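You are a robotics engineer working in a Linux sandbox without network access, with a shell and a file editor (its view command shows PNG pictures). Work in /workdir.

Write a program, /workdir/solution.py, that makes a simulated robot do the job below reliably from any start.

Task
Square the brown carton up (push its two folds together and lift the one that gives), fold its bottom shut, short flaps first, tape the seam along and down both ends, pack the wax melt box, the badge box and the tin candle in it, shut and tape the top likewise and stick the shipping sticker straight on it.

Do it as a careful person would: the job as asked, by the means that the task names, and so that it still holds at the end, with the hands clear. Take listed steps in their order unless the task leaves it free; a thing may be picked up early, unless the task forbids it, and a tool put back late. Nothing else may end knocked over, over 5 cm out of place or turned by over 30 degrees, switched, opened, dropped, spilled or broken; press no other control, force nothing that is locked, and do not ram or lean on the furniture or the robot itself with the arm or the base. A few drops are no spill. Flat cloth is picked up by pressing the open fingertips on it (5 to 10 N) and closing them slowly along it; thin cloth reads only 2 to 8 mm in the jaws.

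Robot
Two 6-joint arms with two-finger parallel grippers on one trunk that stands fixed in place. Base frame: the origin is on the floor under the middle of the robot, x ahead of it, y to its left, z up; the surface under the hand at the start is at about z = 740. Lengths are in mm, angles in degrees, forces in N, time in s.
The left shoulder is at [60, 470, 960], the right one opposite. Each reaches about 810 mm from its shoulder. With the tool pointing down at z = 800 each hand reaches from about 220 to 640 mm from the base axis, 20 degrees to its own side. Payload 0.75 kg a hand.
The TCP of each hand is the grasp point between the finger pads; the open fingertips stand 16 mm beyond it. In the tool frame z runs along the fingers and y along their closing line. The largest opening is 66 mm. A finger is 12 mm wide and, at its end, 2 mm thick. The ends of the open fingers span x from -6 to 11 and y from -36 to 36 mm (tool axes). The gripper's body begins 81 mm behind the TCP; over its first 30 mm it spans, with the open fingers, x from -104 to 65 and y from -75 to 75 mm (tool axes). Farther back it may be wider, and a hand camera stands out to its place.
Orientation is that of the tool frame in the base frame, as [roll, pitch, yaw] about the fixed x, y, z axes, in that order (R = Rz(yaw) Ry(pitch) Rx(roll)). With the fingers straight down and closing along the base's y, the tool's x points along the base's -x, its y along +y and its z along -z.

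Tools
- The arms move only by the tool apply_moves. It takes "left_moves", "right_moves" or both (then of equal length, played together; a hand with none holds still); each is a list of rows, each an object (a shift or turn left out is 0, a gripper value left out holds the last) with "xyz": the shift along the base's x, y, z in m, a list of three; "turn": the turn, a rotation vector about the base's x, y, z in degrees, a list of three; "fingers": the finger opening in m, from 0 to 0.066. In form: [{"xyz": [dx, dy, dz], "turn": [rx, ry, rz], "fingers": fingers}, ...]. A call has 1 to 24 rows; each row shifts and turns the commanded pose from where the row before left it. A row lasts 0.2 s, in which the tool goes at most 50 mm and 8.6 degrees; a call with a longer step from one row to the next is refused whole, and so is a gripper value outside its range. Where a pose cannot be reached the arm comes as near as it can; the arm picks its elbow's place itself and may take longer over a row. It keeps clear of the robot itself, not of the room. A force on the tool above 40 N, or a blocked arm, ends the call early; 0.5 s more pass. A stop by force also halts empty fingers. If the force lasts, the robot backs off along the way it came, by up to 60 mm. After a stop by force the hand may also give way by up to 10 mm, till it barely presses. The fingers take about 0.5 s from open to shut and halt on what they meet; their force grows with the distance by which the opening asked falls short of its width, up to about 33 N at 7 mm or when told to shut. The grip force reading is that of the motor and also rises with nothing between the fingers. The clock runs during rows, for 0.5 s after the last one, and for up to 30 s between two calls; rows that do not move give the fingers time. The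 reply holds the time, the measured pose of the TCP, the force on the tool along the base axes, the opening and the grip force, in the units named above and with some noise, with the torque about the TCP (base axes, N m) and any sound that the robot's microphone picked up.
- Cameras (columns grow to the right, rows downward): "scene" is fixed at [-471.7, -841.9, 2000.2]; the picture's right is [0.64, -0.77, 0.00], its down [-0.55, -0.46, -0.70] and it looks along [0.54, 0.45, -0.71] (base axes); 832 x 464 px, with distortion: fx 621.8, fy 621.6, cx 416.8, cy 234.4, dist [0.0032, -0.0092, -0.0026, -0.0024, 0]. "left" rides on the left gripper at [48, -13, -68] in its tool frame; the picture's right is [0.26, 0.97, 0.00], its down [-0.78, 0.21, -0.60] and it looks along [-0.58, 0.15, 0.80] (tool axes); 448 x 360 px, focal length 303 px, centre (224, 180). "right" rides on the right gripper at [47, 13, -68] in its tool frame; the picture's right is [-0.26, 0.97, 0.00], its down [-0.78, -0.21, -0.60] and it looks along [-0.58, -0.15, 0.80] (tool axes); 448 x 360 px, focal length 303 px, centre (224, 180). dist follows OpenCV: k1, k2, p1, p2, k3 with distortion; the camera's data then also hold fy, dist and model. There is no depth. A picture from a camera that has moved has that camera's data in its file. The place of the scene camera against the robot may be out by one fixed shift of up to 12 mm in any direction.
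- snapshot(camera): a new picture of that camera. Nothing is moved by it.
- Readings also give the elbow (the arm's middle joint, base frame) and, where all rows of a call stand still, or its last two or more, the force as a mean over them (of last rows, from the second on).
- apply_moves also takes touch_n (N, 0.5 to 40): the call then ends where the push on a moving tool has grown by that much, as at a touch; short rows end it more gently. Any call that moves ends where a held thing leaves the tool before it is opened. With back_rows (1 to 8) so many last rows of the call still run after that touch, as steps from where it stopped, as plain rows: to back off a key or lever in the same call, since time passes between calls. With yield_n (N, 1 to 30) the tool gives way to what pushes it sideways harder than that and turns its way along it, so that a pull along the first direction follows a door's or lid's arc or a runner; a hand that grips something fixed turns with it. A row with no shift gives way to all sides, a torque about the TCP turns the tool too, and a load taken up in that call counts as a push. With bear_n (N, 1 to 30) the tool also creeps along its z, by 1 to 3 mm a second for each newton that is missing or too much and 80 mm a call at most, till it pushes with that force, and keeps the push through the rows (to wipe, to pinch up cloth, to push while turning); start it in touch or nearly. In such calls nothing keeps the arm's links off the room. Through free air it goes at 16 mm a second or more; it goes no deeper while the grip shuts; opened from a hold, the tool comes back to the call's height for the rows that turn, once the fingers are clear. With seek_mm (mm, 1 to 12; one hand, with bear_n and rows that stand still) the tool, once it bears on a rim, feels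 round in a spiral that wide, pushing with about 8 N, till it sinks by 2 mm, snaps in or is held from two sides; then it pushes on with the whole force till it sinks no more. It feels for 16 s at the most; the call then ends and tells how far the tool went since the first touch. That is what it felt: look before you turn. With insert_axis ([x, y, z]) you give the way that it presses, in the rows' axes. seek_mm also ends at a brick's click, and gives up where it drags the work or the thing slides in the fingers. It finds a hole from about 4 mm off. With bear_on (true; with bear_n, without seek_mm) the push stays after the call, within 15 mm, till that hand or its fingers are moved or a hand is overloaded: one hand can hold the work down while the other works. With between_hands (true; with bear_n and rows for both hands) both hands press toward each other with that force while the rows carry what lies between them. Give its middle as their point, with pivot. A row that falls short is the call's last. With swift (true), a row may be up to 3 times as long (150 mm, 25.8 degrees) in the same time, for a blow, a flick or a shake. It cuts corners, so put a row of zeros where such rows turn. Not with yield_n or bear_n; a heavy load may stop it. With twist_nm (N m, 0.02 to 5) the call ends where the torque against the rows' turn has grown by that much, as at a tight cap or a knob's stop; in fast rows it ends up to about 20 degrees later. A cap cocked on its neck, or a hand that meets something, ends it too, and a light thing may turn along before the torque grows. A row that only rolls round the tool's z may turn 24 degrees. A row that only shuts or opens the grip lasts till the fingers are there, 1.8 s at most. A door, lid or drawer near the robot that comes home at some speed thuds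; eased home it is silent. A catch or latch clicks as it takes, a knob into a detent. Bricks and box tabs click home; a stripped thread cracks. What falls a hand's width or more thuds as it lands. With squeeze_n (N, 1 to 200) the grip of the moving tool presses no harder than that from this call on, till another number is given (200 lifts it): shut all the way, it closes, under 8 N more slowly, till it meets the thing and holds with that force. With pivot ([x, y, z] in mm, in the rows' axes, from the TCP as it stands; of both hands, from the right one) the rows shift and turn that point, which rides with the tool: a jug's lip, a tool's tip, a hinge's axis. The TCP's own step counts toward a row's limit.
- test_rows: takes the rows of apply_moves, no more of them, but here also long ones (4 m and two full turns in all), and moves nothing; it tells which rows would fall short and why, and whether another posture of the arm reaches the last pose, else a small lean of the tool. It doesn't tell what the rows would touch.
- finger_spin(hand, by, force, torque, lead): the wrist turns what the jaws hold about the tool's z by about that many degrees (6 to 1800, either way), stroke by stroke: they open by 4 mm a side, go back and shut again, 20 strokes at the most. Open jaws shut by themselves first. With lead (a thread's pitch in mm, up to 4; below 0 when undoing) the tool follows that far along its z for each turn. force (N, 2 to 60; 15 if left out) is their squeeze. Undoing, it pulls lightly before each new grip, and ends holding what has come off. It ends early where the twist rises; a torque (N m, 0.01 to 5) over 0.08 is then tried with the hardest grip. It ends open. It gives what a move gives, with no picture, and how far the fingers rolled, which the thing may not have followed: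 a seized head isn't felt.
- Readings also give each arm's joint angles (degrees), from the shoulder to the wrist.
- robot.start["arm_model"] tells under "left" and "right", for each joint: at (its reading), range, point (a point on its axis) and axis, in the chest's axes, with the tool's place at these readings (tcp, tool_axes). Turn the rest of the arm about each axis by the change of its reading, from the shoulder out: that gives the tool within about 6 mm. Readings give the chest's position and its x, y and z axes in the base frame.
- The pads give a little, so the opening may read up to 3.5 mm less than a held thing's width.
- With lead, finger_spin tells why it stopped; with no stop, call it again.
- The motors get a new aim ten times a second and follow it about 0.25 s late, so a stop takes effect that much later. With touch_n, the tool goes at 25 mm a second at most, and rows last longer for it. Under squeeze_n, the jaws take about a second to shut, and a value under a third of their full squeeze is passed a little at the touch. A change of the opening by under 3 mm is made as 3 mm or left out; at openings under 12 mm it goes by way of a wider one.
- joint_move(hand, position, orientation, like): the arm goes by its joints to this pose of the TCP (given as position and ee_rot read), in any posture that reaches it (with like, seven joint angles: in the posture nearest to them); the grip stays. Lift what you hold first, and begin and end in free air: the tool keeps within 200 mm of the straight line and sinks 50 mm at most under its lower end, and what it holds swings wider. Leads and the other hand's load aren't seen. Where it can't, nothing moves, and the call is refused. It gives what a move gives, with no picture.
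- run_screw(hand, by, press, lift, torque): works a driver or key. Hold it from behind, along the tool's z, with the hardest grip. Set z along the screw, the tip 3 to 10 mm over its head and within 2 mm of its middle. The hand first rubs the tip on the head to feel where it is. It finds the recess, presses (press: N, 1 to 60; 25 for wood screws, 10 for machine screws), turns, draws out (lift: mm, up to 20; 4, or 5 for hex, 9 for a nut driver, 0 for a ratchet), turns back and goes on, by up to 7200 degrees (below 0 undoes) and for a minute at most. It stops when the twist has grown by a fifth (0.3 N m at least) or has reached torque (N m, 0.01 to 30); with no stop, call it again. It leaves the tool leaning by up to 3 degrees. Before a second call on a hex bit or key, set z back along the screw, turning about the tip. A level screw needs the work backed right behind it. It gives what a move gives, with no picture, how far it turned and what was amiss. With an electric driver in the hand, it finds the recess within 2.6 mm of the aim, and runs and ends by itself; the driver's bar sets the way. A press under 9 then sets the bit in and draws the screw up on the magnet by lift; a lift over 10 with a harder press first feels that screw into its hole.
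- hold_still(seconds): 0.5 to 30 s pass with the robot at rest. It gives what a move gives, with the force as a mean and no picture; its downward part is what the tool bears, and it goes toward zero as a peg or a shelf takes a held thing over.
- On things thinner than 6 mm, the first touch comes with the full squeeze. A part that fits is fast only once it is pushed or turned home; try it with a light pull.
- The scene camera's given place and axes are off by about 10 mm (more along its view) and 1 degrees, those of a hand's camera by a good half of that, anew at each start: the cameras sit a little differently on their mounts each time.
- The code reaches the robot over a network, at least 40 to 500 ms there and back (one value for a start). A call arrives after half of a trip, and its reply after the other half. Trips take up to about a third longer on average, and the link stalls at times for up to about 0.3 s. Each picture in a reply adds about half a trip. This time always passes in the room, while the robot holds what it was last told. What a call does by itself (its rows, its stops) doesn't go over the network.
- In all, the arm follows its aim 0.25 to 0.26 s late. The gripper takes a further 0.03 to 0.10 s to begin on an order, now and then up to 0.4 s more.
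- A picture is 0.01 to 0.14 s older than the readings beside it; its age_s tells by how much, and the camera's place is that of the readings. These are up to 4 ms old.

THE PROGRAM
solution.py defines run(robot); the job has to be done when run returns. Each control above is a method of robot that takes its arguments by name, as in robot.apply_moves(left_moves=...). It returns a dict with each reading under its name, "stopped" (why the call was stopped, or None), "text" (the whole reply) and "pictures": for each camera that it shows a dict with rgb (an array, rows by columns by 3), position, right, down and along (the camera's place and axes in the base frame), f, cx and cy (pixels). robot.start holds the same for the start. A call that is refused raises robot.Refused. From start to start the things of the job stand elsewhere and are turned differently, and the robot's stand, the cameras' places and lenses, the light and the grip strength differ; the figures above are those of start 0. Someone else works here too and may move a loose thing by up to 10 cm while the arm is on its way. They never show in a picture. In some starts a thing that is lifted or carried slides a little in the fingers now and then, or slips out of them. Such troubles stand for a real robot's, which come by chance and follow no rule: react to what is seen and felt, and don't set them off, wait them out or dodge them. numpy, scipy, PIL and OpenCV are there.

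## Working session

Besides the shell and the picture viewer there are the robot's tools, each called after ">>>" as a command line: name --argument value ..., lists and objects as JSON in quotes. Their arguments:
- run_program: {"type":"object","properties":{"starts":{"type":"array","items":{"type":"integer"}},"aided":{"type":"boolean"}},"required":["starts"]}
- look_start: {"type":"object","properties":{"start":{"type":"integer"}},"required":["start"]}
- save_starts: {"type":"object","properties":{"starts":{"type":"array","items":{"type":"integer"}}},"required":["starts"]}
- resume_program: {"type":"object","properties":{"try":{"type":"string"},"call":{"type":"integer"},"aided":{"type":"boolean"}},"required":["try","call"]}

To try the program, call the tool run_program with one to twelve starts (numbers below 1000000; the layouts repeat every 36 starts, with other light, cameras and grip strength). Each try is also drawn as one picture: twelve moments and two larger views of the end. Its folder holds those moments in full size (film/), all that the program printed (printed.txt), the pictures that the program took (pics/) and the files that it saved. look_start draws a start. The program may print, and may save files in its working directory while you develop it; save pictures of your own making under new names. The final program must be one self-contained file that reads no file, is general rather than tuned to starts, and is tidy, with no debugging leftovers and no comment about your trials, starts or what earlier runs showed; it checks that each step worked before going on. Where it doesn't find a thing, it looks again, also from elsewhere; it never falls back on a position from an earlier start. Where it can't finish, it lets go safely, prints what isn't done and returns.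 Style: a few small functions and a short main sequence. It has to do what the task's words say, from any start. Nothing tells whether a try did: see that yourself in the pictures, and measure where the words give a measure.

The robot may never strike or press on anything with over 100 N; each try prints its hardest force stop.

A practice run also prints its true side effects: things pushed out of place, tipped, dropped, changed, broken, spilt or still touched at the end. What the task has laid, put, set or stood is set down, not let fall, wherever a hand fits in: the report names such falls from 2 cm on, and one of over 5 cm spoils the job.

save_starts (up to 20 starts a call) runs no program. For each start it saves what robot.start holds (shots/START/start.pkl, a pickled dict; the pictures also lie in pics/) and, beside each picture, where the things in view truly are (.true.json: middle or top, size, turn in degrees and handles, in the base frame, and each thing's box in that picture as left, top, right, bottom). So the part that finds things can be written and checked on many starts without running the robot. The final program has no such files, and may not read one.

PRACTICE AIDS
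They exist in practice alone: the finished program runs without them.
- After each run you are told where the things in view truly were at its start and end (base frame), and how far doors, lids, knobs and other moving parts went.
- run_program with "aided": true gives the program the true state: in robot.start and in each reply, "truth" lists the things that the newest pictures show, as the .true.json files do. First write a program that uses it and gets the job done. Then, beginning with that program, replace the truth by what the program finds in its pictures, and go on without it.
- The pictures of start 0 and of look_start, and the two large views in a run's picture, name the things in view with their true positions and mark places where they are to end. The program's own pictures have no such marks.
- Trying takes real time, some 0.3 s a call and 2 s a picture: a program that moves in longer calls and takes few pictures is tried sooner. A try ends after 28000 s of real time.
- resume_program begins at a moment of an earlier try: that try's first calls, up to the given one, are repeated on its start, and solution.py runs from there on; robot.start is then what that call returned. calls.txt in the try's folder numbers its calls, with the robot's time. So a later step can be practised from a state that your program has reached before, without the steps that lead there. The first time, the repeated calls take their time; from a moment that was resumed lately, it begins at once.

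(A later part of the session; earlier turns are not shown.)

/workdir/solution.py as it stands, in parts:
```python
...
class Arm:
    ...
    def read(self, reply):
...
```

```bash
cd /workdir && cat src/p7_carton.py; cat tools/mc; sed -n 1,80p tools/dev.py
```

```text
# ---------------------------------------------------------------- erecting the carton

SETTING_TIME = 15
OVERBEND = 129
DEEPEST = {"inverted": 150, "upright": 143}
SQUARING_PLACES = [(375 - 5 * k, -280 - 11 * k, -90) for k in range(6)] + [(340, -346, -90)]
STANDING_PLACES = [(345 - 10 * k, -120 - 5 * k, -62) for k in range(4)]
PACKING_PLACES = [(315 - x, -60 - y, -62) for y in (0, 10, 20, 30) for x in (0, 12)]
SEALING_PLACES = [(370 - k, -110 - 12 * k, -1) for k in range(6)]


def push_back(job, place):
    """For a carton that has come up but sprung away: the right fingertips push it back by its upper fold."""
    rig, arm, carton, u = job.rig, job.rig.right, job.carton, job.carton.u
    distance = place[1] + 75 * (1 - cosd(carton.skew)) - carton.y
    if distance < 30:
        return True
    fold = Pose(carton.at(108 + 75 * cosd(carton.skew), 0, 150 * sind(carton.skew) - 15), frame(leaning(u, 15), -carton.w), OPEN)
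    path = [fold.moved(along * u + up * UP) for along, up in ((25, 70), (25, 0), (-distance, 0), (25 - distance, 70))]
    job.approach({arm: path}, carton.put((*carton.at(-distance, 0, 0)[:2], carton.angle)))
    rig.go(arm, *path[1:], step=15)
    rig.leave(arm)


def slide_flat(job, tilts):
    """Draws the flat carton, under two pressing fingertips, to where both hands reach its folds.

    It turns along only if both fingertips bear on it, so each try tilts the hand a little differently.
    """
    rig, arm, carton, tilt = job.rig, job.rig.right, job.see_carton(), rotation(next(tilts) * X)

    def sheared(place):
        return Carton(place[0], place[1] + 128, place[2], 135).parts()

    place = job.clear_place(SQUARING_PLACES, sheared)
    if carton.skew > 45:
        return push_back(job, place)
    if any(carton.is_at(place + turn * UP, 14, 7.5) for turn in (0, 3)):
        return True
    aside = [carton.put((max(carton.x, 410), place[1], carton.angle))] if abs(wrap(carton.angle - place[2])) > 40 else []

    def path_at(along, across):
        way = [Pose(c.at(along, across, 6), frame(-UP, -c.w) @ tilt, OPEN) for c in [carton, *aside, carton.put(place)]]
        return [way[0].moved(above), *way, way[-1].moved(above)]

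    above = (80 + 150 * sind(carton.skew)) * UP
    path = arm.easiest(itertools.starmap(path_at, ((30, -20), (80, -40), (125, -40), (-75, -30))))
    job.approach({arm: path}, carton.put(place))
    rig.go(arm, path[1].moved(10 * UP), step=20, free=carton.skew < 8)
    rig.touch_table([arm])
    level = (arm.pose.p[2] - path[1].p[2]) * UP
    rig.go(arm, *[pose.moved(level).pushing(-10 * UP) for pose in path[1:-1]], step=20, turn=5)
    rig.go(arm, path[-2].moved(level), path[-1])
    rig.leave(arm)


def seat_on_folds(job, carton):
    """Sets the shut fingertips against both folds, each at the height of its crease, and pushes them together."""
    rig, (left, right), u = job.rig, job.rig.arms, carton.u
    corner = carton.at(-105 - 75 * cosd(carton.skew), 0, 0)
    folds = {left: corner - u, right: corner + 361 * u}
    rise = {left: 1.9 * UP, right: 6.5 * UP + 150 * (slope(u, carton.skew) - slope(u, 2)) * (carton.skew > 4)}

    def path_at(arm, lean):
        beside = Pose(folds[arm] - 13 * arm.side * u, frame(leaning(-arm.side * u, lean), arm.side * carton.w), 0)
        return [beside.moved(80 * UP).opened(OPEN), beside.moved(10 * UP)]

    paths = {arm: arm.easiest([path_at(arm, lean) for lean in (28, 32, 36, 41)]) for arm in rig.arms}
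    job.approach(paths, carton.squared())
    job.guesses += [carton.squared(60), carton.squared(25)]
    rig.move({arm: [path[0].opened(0)] * 2 + path[1:] for arm, path in paths.items()}, free=True)
    heights = rig.touch_table(rig.arms)
    seats = {arm: Pose(folds[arm] + (heights[arm] - TABLE) * UP + rise[arm], arm.goal.R) for arm in rig.arms}
    trim = {arm: ZERO for arm in rig.arms}
    for _ in range(4):
        rig.move({arm: [seat.moved(-16 * arm.side * u + 8 * UP), seat.moved(-8 * arm.side * u + trim[arm]),
                        seat.moved(trim[arm]).pushing(3 * arm.side * u)] for arm, seat in seats.items()}, step=5)
        errors = {arm: seat.p[2] - arm.pose.p[2] for arm, seat in seats.items()}
        if max(map(abs, errors.values())) < .8:
            break
        trim = {arm: trim[arm] + .7 * errors[arm] * UP for arm in rig.arms}
    seats = {arm: seat._replace(p=vec(*arm.pose.p[:2], arm.goal.p[2])) for arm, seat in seats.items()}
    rig.move({arm: [seat.pushing(np.interp(carton.skew, (8, 35), (19, 8)) * arm.side * u)] for arm, seat in seats.items()})
    return seats[left], seats[right]


def seat_on_roof(job, carton):
    """A carton that is nearly square needs no backing: the right fingertips press on its roof."""
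    rig, arm = job.rig, job.rig.right
    seat = Pose(carton.at(70 + 75 * cosd(carton.skew), 0, 150 * sind(carton.skew) + 2 * BOARD), frame(-UP, -carton.w), 0)
    above = seat.moved(80 * UP)
    job.approach({arm: [above.opened(OPEN), seat]}, carton.squared())
    rig.go(arm, *[above] * 4, seat.moved(15 * UP), free=True)
    rig.go(arm, seat.pushing(-5 * UP), step=5)
    return None, seat._replace(p=arm.pose.p)


def square_up(job):
    """Lifts the fold that gives while pushing both together, and on past square, since the creases spring back.

    The left hand backs the carton as long as there is room for it. The right one turns with the wall, so as not to
    slip off the fold, and presses the carton to the table.
    """
    job.repeat(slide_flat, itertools.cycle((0, 1.3, -1.3, 2.4, -2.4)), tries=10)
    rig, (left, right), carton = job.rig, job.rig.arms, job.carton
    if carton.skew > 82:
        return True
    stop, seat = (seat_on_folds if carton.skew < 65 else seat_on_roof)(job, carton)
    u, first = carton.u, carton.skew if carton.skew > 4 else 2
    pivot, length = seat.moved(-150 * slope(u, first)), 150
    turned = pivot._replace(R=frame(leaning(u, -25), -carton.w))
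    for angle in [a for a in (6, 10, 16, *range(24, 113, 8), 122, OVERBEND) if a > first]:
        if angle == 96:
            rig.go(right, right.goal.moved(-2 * UP))
            if stop:
                back = ((0, 0), (8, 10), (20, 60), (90, 180))
                rig.go(left, *[left.goal.pushing(ZERO).moved(-along * u + up * UP) for along, up in back])
        push = (np.interp(angle, (2, 35, 95, 130), (0, 2.5, 2.5, 5)) * slope(u, angle + 90)
                - np.interp(angle, (8, 35, 65, 85, 96, 104, 112, 130), (20, 12, 10, 16, 13, 8, 6, 4)) * slope(u, angle))
        hand = pivot.towards(turned, np.interp(angle, (20, 80), (0, 1)))
        paths = {right: [hand.moved(length * slope(u, angle)).pushing(push)]}
        if stop and angle < 90:
            ducked = stop.towards(stop._replace(R=frame(leaning(-u, 41), carton.w)), np.interp(angle, (30, 70), (0, 1)))
            paths[left] = [ducked.pushing(-(push @ u) * u - np.interp(angle, (10, 24), (0, 3)) * UP)]
        rig.move(paths, step=6)
        length -= .6 * right.lag @ slope(u, angle)
        if abs(length - 150) > 12:
            raise Trouble("the fold did not give")
    rig.wait(SETTING_TIME)
    back = [turned.moved((length + off) * slope(u, angle)) for angle, off in ((125, 2), (114, 5), (104, 10), (97, 20))]
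    rig.go(right, *back, back[-1].moved(50 * UP), step=8)
    rig.leave(left, right)


def stand_on_end(job):
    """Pinches the bottom flap of the lying carton's roof and swings the carton up, to stand on its top flaps."""
    rig, arm, carton = job.rig, job.rig.left, job.see_carton()
    if carton.stance == "inverted":
        return True

    def hanging(place):
        parts = Carton(*place, stance="inverted").parts()
        return parts + [part + 45 * heading(place[2] + 90) for part in parts]

    place = job.clear_place(STANDING_PLACES + [(315, y, -62) for y in (-150, -165, -180)], hanging)
    depth = 75 * sind(carton.skew) + BOARD / 2
    fingers = frame(vec(sind(50), 0, -cosd(50)), -X)

    def swing(part, lift):
        x, y, angle = carton[:3] + part * (vec(*place) - carton[:3])
        tilt = 90 * part
        body = on_table(x, y, angle, 126 * sind(tilt) + (depth + BOARD / 2) * cosd(tilt) + lift)
        pinch = vec(75 * cosd(carton.skew) - 28, depth + 6 * min(1, 5 * part), 102)
        return body.carry(Pose(ZERO, rotation((90 - tilt) * X))).carry(Pose(pinch, rotation(-max(7, 25 - tilt) * X) @ fingers))

    way = [swing(part, 20 * min(1, 3 * part)) for part in np.linspace(0, 1, 10)] + [swing(1, -1)]
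    before = way[0].moved(-55 * way[0].R[:, 2]).opened(60)
    job.approach({arm: [before.moved(70 * UP), before, *way]}, Carton(*place, stance="inverted"))
    rig.go(arm, before, free=True)
    rig.go(arm, way[0].opened(40), step=15)
    rig.take_hold(arm, BOARD)
    rig.go(arm, *way[1:-1], step=20, turn=6)
    rig.go(arm, way[-1], step=5)
    rig.grip(arm, 28)
    rig.go(arm, way[-1].moved(60 * UP), step=20)
    rig.leave(arm)


# ---------------------------------------------------------------- the flaps

def on_flap(carton, out, angle, radius, distance):
    """A point that far from the hinge and off the outer face of the upper flap on one side, bent in by the angle."""
    long = abs(out @ carton.w) > .5
    hinge = carton.pose.p + (HALF_WIDTH * out + LONG_HINGE * UP if long else HALF_LENGTH * out + SHORT_HINGE * UP)
    return hinge + radius * slope(out, angle + 90) + distance * slope(out, angle)


def drag(job, places):
    """Takes the carton by a long flap and draws it to the first of the places that is clear."""
    rig, carton = job.rig, job.see_carton()
    place = job.clear_place(places, lambda place: carton.put(place).parts())
    if carton.is_at(place, 12, 4):
        return True
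    stops = [carton.put(carton[:3] + part * (vec(*place) - carton[:3])) for part in np.linspace(0, 1, 5)]
    for k in (1, 2, 3):
        shifts = [(*stops[k].at(0, -aside, 0)[:2], stops[k].angle) for aside in (0, 10, 20, 30)]
        stops[k] = carton.put(job.clear_place(shifts, lambda place: carton.put(place).parts()))

    def way_with(arm, flap, tilt, side):
        fold = carton.left if flap > 0 else carton.right
        way = [Pose(on_flap(c, flap * c.w, fold, 52, 0) + 1.5 * tilt * c.u,
                    frame(-slope(flap * c.w, fold + 90) * cosd(tilt) - c.u * sind(tilt), side * c.u)) for c in stops]
        return arm, [way[0].moved(-60 * way[0].R[:, 2]).opened(30 if fold > 30 else 50), *way,
                     way[-1].moved(-50 * way[-1].R[:, 2])]

    ways = (way_with(arm, flap, tilt, side) for arm in rig.arms[::-1] for flap in (-1, 1)
            for tilt in (0, 20, 35) for side in (-1, 1))
    arm, path = choose(ways, lambda way: way[0].best_posture(way[1])[0] + 8 * (way[0] is rig.right), 12)
    job.approach({arm: path}, carton.put(place))
    rig.go(arm, path[1], step=20, free=True)
    rig.take_hold(arm, BOARD)
    rig.go(arm, *[pose.moved(3 * UP) for pose in path[1:-1]], path[-2], step=15, turn=5)
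    rig.grip(arm, 40)
    rig.go(arm, path[-1], step=20)
    rig.leave(arm)


def bend(job, sides, first, last, stance, rolls, outcome):
    """Bends two opposite flaps at once, each with shut fingertips, and holds them till the creases have set.

    stance(angle) gives the fingertips' distance from the hinge and the hand's lean.
    """
    rig, carton, way = job.rig, job.carton, np.sign(last - first)
    angles = np.linspace(first, last, int(abs(last - first) / 11) + 2)
    back = np.linspace(last, first + .3 * (last - first), 6)

    def path_with(out, roll, lower):
        def tip(angle, distance):
            radius, lean = stance(angle)
            axes = frame(leaning(out, lean + lower), -out) @ rotation(roll * UP)
            return Pose(on_flap(carton, out, angle, radius, way * distance), axes, 0)

        above = tip(first, 26).moved(70 * slope(out, min(first, 0) + 90)).opened(OPEN)
        return [above, tip(first, 26), *[tip(angle, 5) for angle in angles],
                *[tip(angle, 8) for angle in back], tip(back[-1], 8).moved(80 * UP)]

    paths = {arm: arm.easiest(path_with(out, roll, lower) for lower in (0, 5, 10) for roll in rolls)
             for arm, out in sides.items()}
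    job.approach(paths, outcome)
    rig.move({arm: [path[0].opened(0)] * 3 + path[1:2] for arm, path in paths.items()}, step=25, free=True)
    if max(norm(arm.lag) for arm in sides) > 9:
        raise Trouble("a hand has landed on the carton")
    extra = {arm: 0 for arm in sides}
    for k in [*range(len(angles)), len(angles) - 1]:
        inward = {arm: -way * slope(out, angles[k]) for arm, out in sides.items()}
        push = min(7, abs(angles[k] - first) / 2)
        rig.move({arm: [paths[arm][2 + k].pushing((push + extra[arm]) * inward[arm])] for arm in sides}, step=8)
        lags = {arm: arm.lag @ inward[arm] for arm in sides}
        extra = {arm: np.clip(extra[arm] + .3 * lags[arm], -4, 7) for arm in sides}
        if max(lags.values()) > 14:
            raise Trouble("a flap is jammed")
    rig.wait(SETTING_TIME)
    rig.move({arm: path[2 + len(angles):] for arm, path in paths.items()}, step=10)
    rig.leave(*sides)


def fold_short_flaps(job):
    """They go well past level, to spring back to about level; the hands are rolled to fit between the long flaps."""
    carton = job.see_carton()
    bend(job, {job.rig.left: -carton.u, job.rig.right: carton.u}, 0, DEEPEST[carton.stance],
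         lambda angle: (np.interp(angle, (40, 80), (55, 42)), np.interp(angle, (70, 140), (35, 6))), (50, -50),
         carton._replace(near=88, far=88))
    return True


def fold_long_flaps(job):
    carton = job.see_carton()
    bend(job, {arm: arm.side * carton.w for arm in job.rig.arms}, min(carton.left, carton.right), 88,
         lambda angle: (58, max(35, 14 - angle)), (0, 25, -25), carton._replace(left=52, right=52))


def shut_flaps(job, places):
    """Folds the short flaps at one of the places, then the long ones where they can be taped."""
    carton = job.see_carton()
    if min(carton.left, carton.right) > 44:
        return True
    if max(carton.left, carton.right) < 30:
        job.repeat(drag, places)
        job.repeat(fold_short_flaps)
    job.repeat(drag, SEALING_PLACES)
    fold_long_flaps(job)
#!/bin/bash
for n in "$@"; do NOISE=$n /workdir/tools/mockall | grep -v ' place ' | grep -v twist | awk '/^[0-9]+ [0-9]+s/{s=$1;next} /FAIL/{print;next} {print s,$0}' | grep -E 'FAIL|ease -|ease 0|feeder [0-2] |feeder -|platform (-|0)' | cut -c1-150; done

# ================================================================ DEV
import resource, pickle, base64, time, traceback, sys
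np.set_printoptions(precision=1, suppress=True, linewidth=220)
_LOG=None; SHOTS=[]; TRUTH={}; CALLS=[0]; STATES={}
def log(*a):
    global _LOG
    if _LOG is None: _LOG=open('log.txt','w')
    print(*a,file=_LOG,flush=True)
class Cap(BaseException): pass
class Spy:
    def __init__(s,r): s.r=r; s.start=r.start; s.Refused=r.Refused; s.last=r.start; s.note(r.start)
    def note(s,r):
        s.truth={t['name'].replace('brown carton ',''):t for t in r.get('truth') or []}; TRUTH.update(s.truth)
    def __getattr__(s,n):
        if n.startswith('__'): raise AttributeError(n)
        def f(**k):
            if CALLS[0]>1250: raise Cap()
            try: r=getattr(s.r,n)(**k)
            except s.Refused as e: log('      ! REFUSED',n,str(e)[:120]); raise
            CALLS[0]+=1; s.note(r)
            if n!='snapshot': s.last=r
            s.extra=[l for l in r['text'].split('\n') if not l.startswith(('left_','right_','chest','time','stops so')) and 'joints allow' not in l]
            if n!='snapshot' and s.extra: log('      !',' | '.join(s.extra)[:200])
            return r
        return f
def _caller(n=1):
    f=sys._getframe(2); names=[]
    while f and len(names)<n:
        if f.f_code.co_name not in('go','grip','move','_move','_move3','<lambda>','<listcomp>','<genexpr>','run','look','_view'): names.append(f.f_code.co_name)
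        f=f.f_back
    return '<'.join(names)
I=lambda v:' '.join(str(int(round(x))) for x in v)
F1=lambda v:' '.join('%.1f'%x for x in v)
_m=Rig.move
def _move(s,paths,*a,**k):
    try: _m(s,paths,*a,**k)
    finally:
        for arm in paths: log(f'[{CALLS[0]}]',_caller(),arm.name[0],F1(arm.pose.p),'e',F1(-arm.lag),'F',I(arm.force),'P',I(arm.goal.push),('Mz %.2f roller '%(arm.pose.R[:,2]@arm.torque)+I(on_carton(arm.pose.p+arm.pose.R@arm.tool)) if arm.weight else ''),'op',arm.opening,'q',I(arm.q))
Rig.move=_move
_j=Rig.jump
def _jump(s,arm,q,*a,**k):
    _j(s,arm,q,*a,**k); log(f'[{CALLS[0]}] jump',arm.name[0],I(arm.pose.p),'q',I(arm.q))
Rig.jump=_jump
def _view(s,arm=None):
    name=arm.name if arm else 'scene'; pic=s.robot.snapshot(camera=name)['pictures'][name]; v=View(s,arm,pic); v.truth=dict(s.robot.truth); v.n=CALLS[0]
    cv2.imwrite(f'v{v.n:03d}_{name}.png',pic['rgb'][...,::-1])
    SHOTS.append(dict(n=v.n,cam=name,pic={k:x for k,x in pic.items() if k!='rgb'},q=v.q,truth=v.truth,by=_caller(2),opening=arm.opening if arm else None,poses=[(a.pose.p,a.pose.R) for a in s.arms]))
    pickle.dump(dict(shots=SHOTS,cal=[(a.offsets,a.shift,tuple(a.mount[:2]),tuple(a.given_mount[:2])) for a in s.arms],scene=s.scene_error,
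        tones={(a.name if a else 'scene'):t for a,t in s.table_tones.items()},fingers=[None if a.finger_mask is None else np.packbits(a.finger_mask>0) for a in s.arms]),open('shots.pkl','wb'))
    return v
Rig.view=_view
def true_carton(T):
    ths=[T[n]['now'] if n!='back wall' else 180-T[n]['now'] for n in ('left wall','right wall','back wall') if n in T]
    if not ths: return None
    th=ths[0]; e=vec(cosd(th),0,sind(th)); H=[vec(-105,0,0),vec(105,0,0),vec(105,0,0)+150*e,vec(-105,0,0)+150*e]; M=[];W=[]; fl={}
    for k,n in enumerate(['front','right','back','left']):
        d=unit(H[(k+1)%4]-H[k]); c=(H[k]+H[(k+1)%4])/2+1.75*np.cross([0,1,0],d); key='brown carton' if k==0 else n+' wall'
        if key in T: M.append(c); W.append(T[key]['centre'])
        for end,sg in (('top',1),('bottom',-1)):
            t=T.get(f'{n} {end} flap')
            if t: M.append(c+sg*vec(0,(51,47)[k%2],0)); W.append(t['pivot']); fl[n[0]+end[0]]=round(t['now'])
    if len(M)<3: return None
    M=np.array(M);W=np.array(W); R=Rotation.align_vectors(W-W.mean(0),M-M.mean(0))[0].as_matrix(); c=W.mean(0)-R@M.mean(0)+R@(75*e)
    return f"{F1(c)} az {bearing(R[:,0]):.1f} uz {R[2,0]:.2f} vz {R[2,1]:.2f} th {th:.0f} "+' '.join(f'{k}={v}' for k,v in fl.items())
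def union(views):
    T={}
    for v in views: T.update(v.truth)
    return T
_fc=fit_carton
def fit_carton(views,guesses,*a,**k):
    t=time.time(); c,q=_fc(views,guesses,*a,**k)
    log(f'  ## [{CALLS[0]}] {_caller()} {c.stance} {F1(c[:4])} flaps {I(c[4:8])} q {q:.2f} ({time.time()-t:.0f}s) | true',true_carton(union(views))); return c,q
QS=[]; _bf=best_fit
def best_fit(*a,**k):
    r=_bf(*a,**k); QS.append(r[1]); return r
_loc=Thing.locate
def _locate(s,views,*a,**k):
    QS.clear()
    ok=_loc(s,views,*a,**k); t=union(views).get({'tape gun':'red tape gun','sticker':'label feeder'}.get(s.name,s.name))
```

```bash
cd /workdir && cat src/p*.py > solution.py && python3 -c "import ast;ast.parse(open('solution.py').read())" && (python3 -m pyflakes solution.py 2>/dev/null | head; true) && tools/mockall | grep -v ' place ' | grep -v twist | grep -E 'FAIL|ease -' | head; cat src/p*.py > solution.py; cp -r src src_098; wc solution.py
```

```text
 1987 11906 94232 solution.py
```

>>> run_program --starts '[1000,1001,1002,1003,1004,1005,1006,1007,1008,1009,1010,1011]' --aided false

```text
start 1000: the program ran to its end; ended at 1222 s after 712 calls; force stops 0; side effects: none; picture: runs/098_start1000/film.png
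truly, at the start (base frame, mm): wax melt box middle [441.0, 173.0, 756.0], turned 15.0 degrees; brown carton inside top [419.0, 8.0, 818.0], turned -114.0 degrees; badge box middle [280.0, 281.0, 754.0], turned -30.0 degrees; tin candle middle [431.0, 325.0, 758.0], turned -141.0 degrees; shipping sticker middle [521.0, 297.0, 815.0], turned -92.0 degrees; brown carton back bottom flap middle [317.0, -110.0, 751.0], turned to 0.0 degrees (shut 90.0, open 0.0); brown carton front bottom flap middle [379.0, 26.0, 742.0], turned to 0.0 degrees (shut 90.0, open 0.0); brown carton left bottom flap middle [395.0, 52.0, 748.0], turned to 0.0 degrees (shut 90.0, open 0.0); brown carton back wall middle [398.0, -147.0, 751.0], turned to 178.0 degrees (shut 90.0, open 0.0); brown carton left wall middle [472.0, 17.0, 748.0], turned to 2.0 degrees (shut 90.0, open 0.0); brown carton right wall middle [385.0, -174.0, 744.0], turned to 2.0 degrees (shut 90.0, open 0.0); label feeder middle [547.0, 296.0, 777.0], turned -92.0 degrees; brown carton back top flap middle [479.0, -183.0, 751.0], turned to 0.0 degrees (shut 90.0, open 0.0); brown carton front top flap middle [541.0, -47.0, 742.0], turned to 0.0 degrees (shut 90.0, open 0.0); brown carton right top flap middle [463.0, -209.0, 744.0], turned to -0.0 degrees (shut 90.0, open 0.0); brown carton left top flap middle [550.0, -18.0, 748.0], turned to 0.0 degrees (shut 90.0, open 0.0)
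truly, at the end (base frame, mm): brown carton middle [363.0, -177.0, 792.0], turned 176.0 degrees; shipping sticker middle [389.0, -72.0, 845.0], turned -92.0 degrees; red tape gun middle [486.0, -338.0, 769.0], turned 14.0 degrees; brown carton front top flap middle [365.0, -139.0, 843.0], turned to 90.2 degrees (shut 90.0, open 0.0); brown carton left top flap middle [435.0, -105.0, 839.0], turned to 90.0 degrees (shut 90.0, open 0.0); brown carton back top flap middle [369.0, -62.0, 843.0], turned to 90.3 degrees (shut 90.0, open 0.0); brown carton back wall middle [371.0, -24.0, 792.0], turned to 90.6 degrees (shut 90.0, open 0.0); brown carton right top flap middle [298.0, -96.0, 839.0], turned to 90.0 degrees (shut 90.0, open 0.0); brown carton left wall middle [474.0, -107.0, 792.0], turned to 89.4 degrees (shut 90.0, open 0.0); label feeder middle [547.0, 296.0, 777.0], turned -92.0 degrees; brown carton right wall middle [260.0, -94.0, 792.0], turned to 89.4 degrees (shut 90.0, open 0.0)
truly, parts that move: brown carton back bottom flap turns from 90 (shut) to 0 (open) degrees: 0 at the start, -15.1 to 90.3 on the way, 90 at the end; brown carton front bottom flap turns from 90 (shut) to 0 (open) degrees: 0 at the start, -1.9 to 90.3 on the way, 90 at the end; brown carton left bottom flap turns from 90 (shut) to 0 (open) degrees: 0 at the start, 0 to 144.9 on the way, 89.7 at the end; brown carton back wall turns from 90 (shut) to 0 (open) degrees: 178 at the start, 46 to 178 on the way, 90.6 at the end; brown carton left wall turns from 90 (shut) to 0 (open) degrees: 2 at the start, 2 to 134 on the way, 89.4 at the end; brown carton right wall turns from 90 (shut) to 0 (open) degrees: 2 at the start, 2 to 134 on the way, 89.4 at the end; brown carton back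 top flap turns from 90 (shut) to 0 (open) degrees: 0 at the start, -65 to 90.3 on the way, 90.3 at the end; brown carton front top flap turns from 90 (shut) to 0 (open) degrees: 0 at the start, -68.5 to 90.3 on the way, 90.2 at the end
The carton is packed, taped and labelled.

start 1001: the program ran to its end; ended at 3077 s after 2114 calls; force stops 0; side effects: none; picture: runs/098_start1001/film.png
truly, at the start (base frame, mm): brown carton middle [443.0, -78.0, 742.0], turned -84.0 degrees; wax melt box middle [407.0, 100.0, 756.0], turned 14.0 degrees; brown carton inside top [398.0, -83.0, 818.0], turned -84.0 degrees; badge box middle [318.0, 274.0, 754.0], turned 171.0 degrees; tin candle middle [458.0, 287.0, 758.0], turned 96.0 degrees; shipping sticker middle [554.0, 240.0, 815.0], turned -90.0 degrees; brown carton left bottom flap middle [355.0, -57.0, 748.0], turned to 0.0 degrees (shut 90.0, open 0.0); brown carton front bottom flap middle [354.0, -87.0, 742.0], turned to 0.0 degrees (shut 90.0, open 0.0); brown carton left wall middle [440.0, -48.0, 748.0], turned to 2.0 degrees (shut 90.0, open 0.0); brown carton back bottom flap middle [370.0, -236.0, 751.0], turned to 0.0 degrees (shut 90.0, open 0.0); label feeder middle [580.0, 240.0, 777.0], turned -90.0 degrees; brown carton back wall middle [458.0, -227.0, 751.0], turned to 178.0 degrees (shut 90.0, open 0.0); brown carton right bottom flap middle [377.0, -266.0, 744.0], turned to -0.0 degrees (shut 90.0, open 0.0); brown carton left top flap middle [524.0, -39.0, 748.0], turned to 0.0 degrees (shut 90.0, open 0.0); brown carton front top flap middle [531.0, -69.0, 742.0], turned to 0.0 degrees (shut 90.0, open 0.0); brown carton right wall middle [461.0, -257.0, 744.0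], turned to 2.0 degrees (shut 90.0, open 0.0)
truly, at the end (base frame, mm): brown carton middle [374.0, -183.0, 792.0], turned 178.0 degrees; shipping sticker middle [391.0, -91.0, 845.0], turned -94.0 degrees; red tape gun middle [485.0, -462.0, 769.0], turned 11.0 degrees; brown carton front top flap middle [375.0, -145.0, 843.0], turned to 90.2 degrees (shut 90.0, open 0.0); brown carton left top flap middle [443.0, -109.0, 839.0], turned to 90.0 degrees (shut 90.0, open 0.0); brown carton back top flap middle [374.0, -68.0, 843.0], turned to 90.3 degrees (shut 90.0, open 0.0); brown carton right top flap middle [306.0, -103.0, 839.0], turned to 90.0 degrees (shut 90.0, open 0.0); brown carton back wall middle [375.0, -29.0, 792.0], turned to 91.6 degrees (shut 90.0, open 0.0); brown carton left wall middle [481.0, -109.0, 792.0], turned to 88.4 degrees (shut 90.0, open 0.0); brown carton front bottom flap middle [375.0, -145.0, 742.0], turned to 90.0 degrees (shut 90.0, open 0.0); brown carton right wall middle [268.0, -103.0, 792.0], turned to 88.4 degrees (shut 90.0, open 0.0); label feeder middle [580.0, 240.0, 777.0], turned -90.0 degrees
truly, parts that move: brown carton left bottom flap turns from 90 (shut) to 0 (open) degrees: 0 at the start, 0 to 144.6 on the way, 89.7 at the end; brown carton front bottom flap turns from 90 (shut) to 0 (open) degrees: 0 at the start, 0 to 90.1 on the way, 90 at the end; brown carton left wall turns from 90 (shut) to 0 (open) degrees: 2 at the start, 2 to 133 on the way, 88.4 at the end; brown carton back bottom flap turns from 90 (shut) to 0 (open) degrees: 0 at the start, -9.6 to 90.3 on the way, 90 at the end; brown carton back wall turns from 90 (shut) to 0 (open) degrees: 178 at the start, 47 to 178 on the way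, 91.6 at the end; brown carton right bottom flap turns from 90 (shut) to 0 (open) degrees: -0 at the start, -0 to 146.2 on the way, 89.7 at the end; brown carton left top flap turns from 90 (shut) to 0 (open) degrees: 0 at the start, 0 to 140.6 on the way, 90 at the end; brown carton front top flap turns from 90 (shut) to 0 (open) degrees: 0 at the start, -68.2 to 90.3 on the way, 90.2 at the end
The carton is packed, taped and labelled.

start 1002: the program ran to its end; ended at 1401 s after 789 calls; force stops 0; side effects: none; picture: runs/098_start1002/film.png
truly, at the start (base frame, mm): brown carton middle [322.0, 20.0, 742.0], turned -2.0 degrees; wax melt box middle [407.0, 177.0, 756.0], turned -1.0 degrees; brown carton inside top [320.0, -24.0, 818.0], turned -2.0 degrees; badge box middle [416.0, 284.0, 754.0], turned 15.0 degrees; tin candle middle [244.0, 237.0, 758.0], turned 110.0 degrees; shipping sticker middle [559.0, 210.0, 815.0], turned -91.0 degrees; brown carton left wall middle [292.0, 22.0, 748.0], turned to 2.0 degrees (shut 90.0, open 0.0); brown carton left bottom flap middle [289.0, -63.0, 748.0], turned to 0.0 degrees (shut 90.0, open 0.0); brown carton front bottom flap middle [319.0, -68.0, 742.0], turned to 0.0 degrees (shut 90.0, open 0.0); brown carton left top flap middle [295.0, 106.0, 748.0], turned to 0.0 degrees (shut 90.0, open 0.0); brown carton front top flap middle [326.0, 109.0, 742.0], turned to 0.0 degrees (shut 90.0, open 0.0); brown carton back wall middle [472.0, 15.0, 751.0], turned to 178.0 degrees (shut 90.0, open 0.0); brown carton back bottom flap middle [468.0, -74.0, 751.0], turned to 0.0 degrees (shut 90.0, open 0.0); brown carton back top flap middle [475.0, 103.0, 751.0], turned to 0.0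 degrees (shut 90.0, open 0.0); brown carton right bottom flap middle [499.0, -71.0, 744.0], turned to -0.0 degrees (shut 90.0, open 0.0); label feeder middle [585.0, 210.0, 777.0], turned -91.0 degrees
truly, at the end (base frame, mm): brown carton middle [380.0, -185.0, 792.0], turned -180.0 degrees; shipping sticker middle [392.0, -75.0, 845.0], turned -88.0 degrees; red tape gun middle [385.0, -331.0, 769.0], turned 6.0 degrees; brown carton front top flap middle [379.0, -147.0, 843.0], turned to 90.2 degrees (shut 90.0, open 0.0); brown carton left top flap middle [446.0, -109.0, 839.0], turned to 90.0 degrees (shut 90.0, open 0.0); brown carton right top flap middle [309.0, -107.0, 839.0], turned to 90.0 degrees (shut 90.0, open 0.0); brown carton back top flap middle [375.0, -69.0, 843.0], turned to 90.3 degrees (shut 90.0, open 0.0); brown carton back wall middle [375.0, -31.0, 792.0], turned to 91.8 degrees (shut 90.0, open 0.0); brown carton front bottom flap middle [379.0, -147.0, 742.0], turned to 90.0 degrees (shut 90.0, open 0.0); brown carton left wall middle [484.0, -108.0, 792.0], turned to 88.2 degrees (shut 90.0, open 0.0); brown carton right wall middle [270.0, -108.0, 792.0], turned to 88.2 degrees (shut 90.0, open 0.0); label feeder middle [585.0, 210.0, 777.0], turned -91.0 degrees
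truly, parts that move: brown carton left wall turns from 90 (shut) to 0 (open) degrees: 2 at the start, 2 to 132.4 on the way, 88.2 at the end; brown carton left bottom flap turns from 90 (shut) to 0 (open) degrees: 0 at the start, 0 to 144.8 on the way, 89.7 at the end; brown carton front bottom flap turns from 90 (shut) to 0 (open) degrees: 0 at the start, -0.8 to 90.2 on the way, 90 at the end; brown carton left top flap turns from 90 (shut) to 0 (open) degrees: 0 at the start, 0 to 141.1 on the way, 90 at the end; brown carton front top flap turns from 90 (shut) to 0 (open) degrees: 0 at the start, -69.8 to 90.3 on the way, 90.2 at the end; brown carton back wall turns from 90 (shut) to 0 (open) degrees: 178 at the start, 47.6 to 178 on the way, 91.8 at the end; brown carton back bottom flap turns from 90 (shut) to 0 (open) degrees: 0 at the start, -7.7 to 90.4 on the way, 90 at the end; brown carton back top flap turns from 90 (shut) to 0 (open) degrees: 0 at the start, -66.2 to 90.3 on the way, 90.3 at the end
The carton is packed, taped and labelled.

start 1003: the program ran to its end; ended at 1864 s after 1071 calls; force stops 0; side effects: none; picture: runs/098_start1003/film.png
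truly, at the start (base frame, mm): wax melt box middle [493.0, -68.0, 756.0], turned -173.0 degrees; brown carton inside top [275.0, -299.0, 818.0], turned -65.0 degrees; badge box middle [343.0, 63.0, 754.0], turned -155.0 degrees; tin candle middle [271.0, -36.0, 758.0], turned -128.0 degrees; shipping sticker middle [476.0, 118.0, 815.0], turned -81.0 degrees; brown carton back wall middle [378.0, -417.0, 751.0], turned to 178.0 degrees (shut 90.0, open 0.0); brown carton back bottom flap middle [297.0, -453.0, 751.0], turned to 0.0 degrees (shut 90.0, open 0.0); brown carton right bottom flap middle [313.0, -479.0, 744.0], turned to -0.0 degrees (shut 90.0, open 0.0); brown carton right wall middle [391.0, -444.0, 744.0], turned to 2.0 degrees (shut 90.0, open 0.0); brown carton back top flap middle [459.0, -380.0, 751.0], turned to 0.0 degrees (shut 90.0, open 0.0); brown carton front bottom flap middle [235.0, -317.0, 742.0], turned to 0.0 degrees (shut 90.0, open 0.0); brown carton left bottom flap middle [226.0, -288.0, 748.0], turned to 0.0 degrees (shut 90.0, open 0.0); brown carton left wall middle [303.0, -253.0, 748.0], turned to 2.0 degrees (shut 90.0, open 0.0); brown carton right top flap middle [468.0, -409.0, 744.0], turned to -0.0 degrees (shut 90.0, open 0.0); brown carton front top flap middle [397.0, -243.0, 742.0], turned to 0.0 degrees (shut 90.0, open 0.0); label feeder middle [501.0, 122.0, 777.0], turned -81.0 degrees
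truly, at the end (base frame, mm): brown carton middle [365.0, -184.0, 792.0], turned 179.0 degrees; shipping sticker middle [384.0, -78.0, 845.0], turned -91.0 degrees; brown carton front top flap middle [366.0, -146.0, 843.0], turned to 90.2 degrees (shut 90.0, open 0.0); label feeder middle [501.0, 122.0, 777.0], turned -81.0 degrees; brown carton back top flap middle [364.0, -68.0, 843.0], turned to 90.3 degrees (shut 90.0, open 0.0); brown carton back wall middle [365.0, -30.0, 792.0], turned to 91.6 degrees (shut 90.0, open 0.0); brown carton right top flap middle [296.0, -105.0, 839.0], turned to 90.0 degrees (shut 90.0, open 0.0); brown carton left top flap middle [434.0, -109.0, 839.0], turned to 90.0 degrees (shut 90.0, open 0.0); red tape gun middle [571.0, -597.0, 789.0], turned 125.0 degrees; brown carton front bottom flap middle [366.0, -146.0, 742.0], turned to 90.0 degrees (shut 90.0, open 0.0); brown carton right wall middle [258.0, -105.0, 792.0], turned to 88.4 degrees (shut 90.0, open 0.0); leaflet middle [689.0, -371.0, 873.0], turned -90.0 degrees; brown carton left wall middle [472.0, -109.0, 792.0], turned to 88.4 degrees (shut 90.0, open 0.0)
truly, parts that move: brown carton back wall turns from 90 (shut) to 0 (open) degrees: 178 at the start, 45 to 178 on the way, 91.6 at the end; brown carton back bottom flap turns from 90 (shut) to 0 (open) degrees: 0 at the start, -9.5 to 90.3 on the way, 90 at the end; brown carton right bottom flap turns from 90 (shut) to 0 (open) degrees: -0 at the start, -0 to 146 on the way, 89.7 at the end; brown carton right wall turns from 90 (shut) to 0 (open) degrees: 2 at the start, 2 to 135 on the way, 88.4 at the end; brown carton back top flap turns from 90 (shut) to 0 (open) degrees: 0 at the start, -66.1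 to 90.3 on the way, 90.3 at the end; brown carton front bottom flap turns from 90 (shut) to 0 (open) degrees: 0 at the start, -1.7 to 90.3 on the way, 90 at the end; brown carton left bottom flap turns from 90 (shut) to 0 (open) degrees: 0 at the start, 0 to 144.8 on the way, 89.7 at the end; brown carton left wall turns from 90 (shut) to 0 (open) degrees: 2 at the start, 2 to 135 on the way, 88.4 at the end
Stopped, as a move was stopped: stopped in row 4 (right hand): the force on the tool changed by as much as was asked; the commanded pose now lies on the row's line, as far along as the tool got. Not done: putting the tape gun back.

start 1004: the program ran to its end; ended at 1394 s after 911 calls; force stops 0; side effects: none; picture: runs/098_start1004/film.png
truly, at the start (base frame, mm): brown carton middle [419.0, -205.0, 742.0], turned -90.0 degrees; wax melt box middle [380.0, -20.0, 756.0], turned 90.0 degrees; brown carton inside top [374.0, -205.0, 818.0], turned -90.0 degrees; badge box middle [374.0, 170.0, 754.0], turned -127.0 degrees; tin candle middle [487.0, -34.0, 758.0], turned 118.0 degrees; shipping sticker middle [504.0, 90.0, 815.0], turned -90.0 degrees; brown carton left wall middle [419.0, -175.0, 748.0], turned to 2.0 degrees (shut 90.0, open 0.0); brown carton left bottom flap middle [334.0, -175.0, 748.0], turned to 0.0 degrees (shut 90.0, open 0.0); brown carton front bottom flap middle [330.0, -205.0, 742.0], turned to 0.0 degrees (shut 90.0, open 0.0); brown carton back wall middle [419.0, -355.0, 751.0], turned to 178.0 degrees (shut 90.0, open 0.0); brown carton back bottom flap middle [330.0, -355.0, 751.0], turned to 0.0 degrees (shut 90.0, open 0.0); brown carton left top flap middle [504.0, -175.0, 748.0], turned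 to 0.0 degrees (shut 90.0, open 0.0); brown carton front top flap middle [508.0, -205.0, 742.0], turned to 0.0 degrees (shut 90.0, open 0.0); brown carton right wall middle [419.0, -385.0, 744.0], turned to 2.0 degrees (shut 90.0, open 0.0); brown carton right bottom flap middle [334.0, -385.0, 744.0], turned to -0.0 degrees (shut 90.0, open 0.0); brown carton back top flap middle [508.0, -355.0, 751.0], turned to 0.0 degrees (shut 90.0, open 0.0)
truly, at the end (base frame, mm): brown carton middle [371.0, -168.0, 792.0], turned 177.0 degrees; shipping sticker middle [388.0, -62.0, 846.0], turned -92.0 degrees; red tape gun middle [432.0, -619.0, 769.0], turned 10.0 degrees; brown carton back top flap middle [372.0, -52.0, 843.0], turned to 90.3 degrees (shut 90.0, open 0.0); brown carton back wall middle [374.0, -14.0, 792.0], turned to 91.6 degrees (shut 90.0, open 0.0); label feeder middle [530.0, 90.0, 777.0], turned -90.0 degrees; brown carton right top flap middle [304.0, -87.0, 839.0], turned to 90.0 degrees (shut 90.0, open 0.0); brown carton left top flap middle [441.0, -95.0, 839.0], turned to 90.0 degrees (shut 90.0, open 0.0); brown carton front top flap middle [372.0, -130.0, 843.0], turned to 90.1 degrees (shut 90.0, open 0.0); brown carton right wall middle [266.0, -86.0, 792.0], turned to 88.4 degrees (shut 90.0, open 0.0); brown carton left wall middle [479.0, -96.0, 792.0], turned to 88.4 degrees (shut 90.0, open 0.0)
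truly, parts that move: brown carton left wall turns from 90 (shut) to 0 (open) degrees: 2 at the start, 2 to 135 on the way, 88.4 at the end; brown carton left bottom flap turns from 90 (shut) to 0 (open) degrees: 0 at the start, 0 to 144.6 on the way, 89.7 at the end; brown carton front bottom flap turns from 90 (shut) to 0 (open) degrees: 0 at the start, -0.3 to 90.3 on the way, 90 at the end; brown carton back wall turns from 90 (shut) to 0 (open) degrees: 178 at the start, 45 to 178 on the way, 91.6 at the end; brown carton back bottom flap turns from 90 (shut) to 0 (open) degrees: 0 at the start, -7.4 to 90.3 on the way, 90.2 at the end; brown carton left top flap turns from 90 (shut) to 0 (open) degrees: 0 at the start, 0 to 140.6 on the way, 90 at the end; brown carton front top flap turns from 90 (shut) to 0 (open) degrees: 0 at the start, -70.5 to 90.3 on the way, 90.1 at the end; brown carton right wall turns from 90 (shut) to 0 (open) degrees: 2 at the start, 2 to 135 on the way, 88.4 at the end
The carton is packed, taped and labelled.

start 1005: the program ran to its end; ended at 1297 s after 713 calls; force stops 0; side effects: none; picture: runs/098_start1005/film.png
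truly, at the start (base frame, mm): brown carton middle [469.0, -5.0, 742.0], turned -90.0 degrees; wax melt box middle [469.0, 180.0, 756.0], turned 0.0 degrees; brown carton inside top [424.0, -5.0, 818.0], turned -90.0 degrees; badge box middle [612.0, 133.0, 754.0], turned 179.0 degrees; tin candle middle [457.0, 272.0, 758.0], turned 40.0 degrees; shipping sticker middle [554.0, 290.0, 815.0], turned -90.0 degrees; brown carton back bottom flap middle [380.0, -155.0, 751.0], turned to 0.0 degrees (shut 90.0, open 0.0); brown carton front bottom flap middle [380.0, -5.0, 742.0], turned to 0.0 degrees (shut 90.0, open 0.0); brown carton left bottom flap middle [384.0, 25.0, 748.0], turned to 0.0 degrees (shut 90.0, open 0.0); label feeder middle [580.0, 290.0, 777.0], turned -90.0 degrees; brown carton right bottom flap middle [384.0, -185.0, 744.0], turned to -0.0 degrees (shut 90.0, open 0.0); brown carton left wall middle [469.0, 25.0, 748.0], turned to 2.0 degrees (shut 90.0, open 0.0); brown carton back wall middle [469.0, -155.0, 751.0], turned to 178.0 degrees (shut 90.0, open 0.0); brown carton right wall middle [469.0, -185.0, 744.0], turned to 2.0 degrees (shut 90.0, open 0.0); brown carton left top flap middle [554.0, 25.0, 748.0], turned to 0.0 degrees (shut 90.0, open 0.0); brown carton front top flap middle [558.0, -5.0, 742.0], turned to 0.0 degrees (shut 90.0, open 0.0)
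truly, at the end (base frame, mm): brown carton middle [366.0, -171.0, 792.0], turned 175.0 degrees; shipping sticker middle [386.0, -61.0, 845.0], turned -94.0 degrees; red tape gun middle [476.0, -418.0, 769.0], turned 9.0 degrees; brown carton front top flap middle [369.0, -133.0, 843.0], turned to 90.2 degrees (shut 90.0, open 0.0); brown carton back top flap middle [371.0, -55.0, 843.0], turned to 90.3 degrees (shut 90.0, open 0.0); brown carton back wall middle [375.0, -17.0, 792.0], turned to 91.8 degrees (shut 90.0, open 0.0); brown carton left top flap middle [439.0, -101.0, 839.0], turned to 90.0 degrees (shut 90.0, open 0.0); brown carton right top flap middle [302.0, -87.0, 839.0], turned to 90.0 degrees (shut 90.0, open 0.0); brown carton left wall middle [477.0, -103.0, 792.0], turned to 88.2 degrees (shut 90.0, open 0.0); label feeder middle [580.0, 290.0, 777.0], turned -90.0 degrees; brown carton right wall middle [264.0, -85.0, 792.0], turned to 88.2 degrees (shut 90.0, open 0.0)
truly, parts that move: brown carton back bottom flap turns from 90 (shut) to 0 (open) degrees: 0 at the start, -12.2 to 90.3 on the way, 90 at the end; brown carton front bottom flap turns from 90 (shut) to 0 (open) degrees: 0 at the start, 0 to 90.3 on the way, 90 at the end; brown carton left bottom flap turns from 90 (shut) to 0 (open) degrees: 0 at the start, 0 to 144.6 on the way, 89.7 at the end; brown carton right bottom flap turns from 90 (shut) to 0 (open) degrees: -0 at the start, -0 to 146 on the way, 89.7 at the end; brown carton left wall turns from 90 (shut) to 0 (open) degrees: 2 at the start, 2 to 135 on the way, 88.2 at the end; brown carton back wall turns from 90 (shut) to 0 (open) degrees: 178 at the start, 45 to 178 on the way, 91.8 at the end; brown carton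 right wall turns from 90 (shut) to 0 (open) degrees: 2 at the start, 2 to 135 on the way, 88.2 at the end; brown carton left top flap turns from 90 (shut) to 0 (open) degrees: 0 at the start, 0 to 141 on the way, 90 at the end
The carton is packed, taped and labelled.

start 1006: the program ran to its end; ended at 1419 s after 808 calls; force stops 0; side effects: none; picture: runs/098_start1006/film.png
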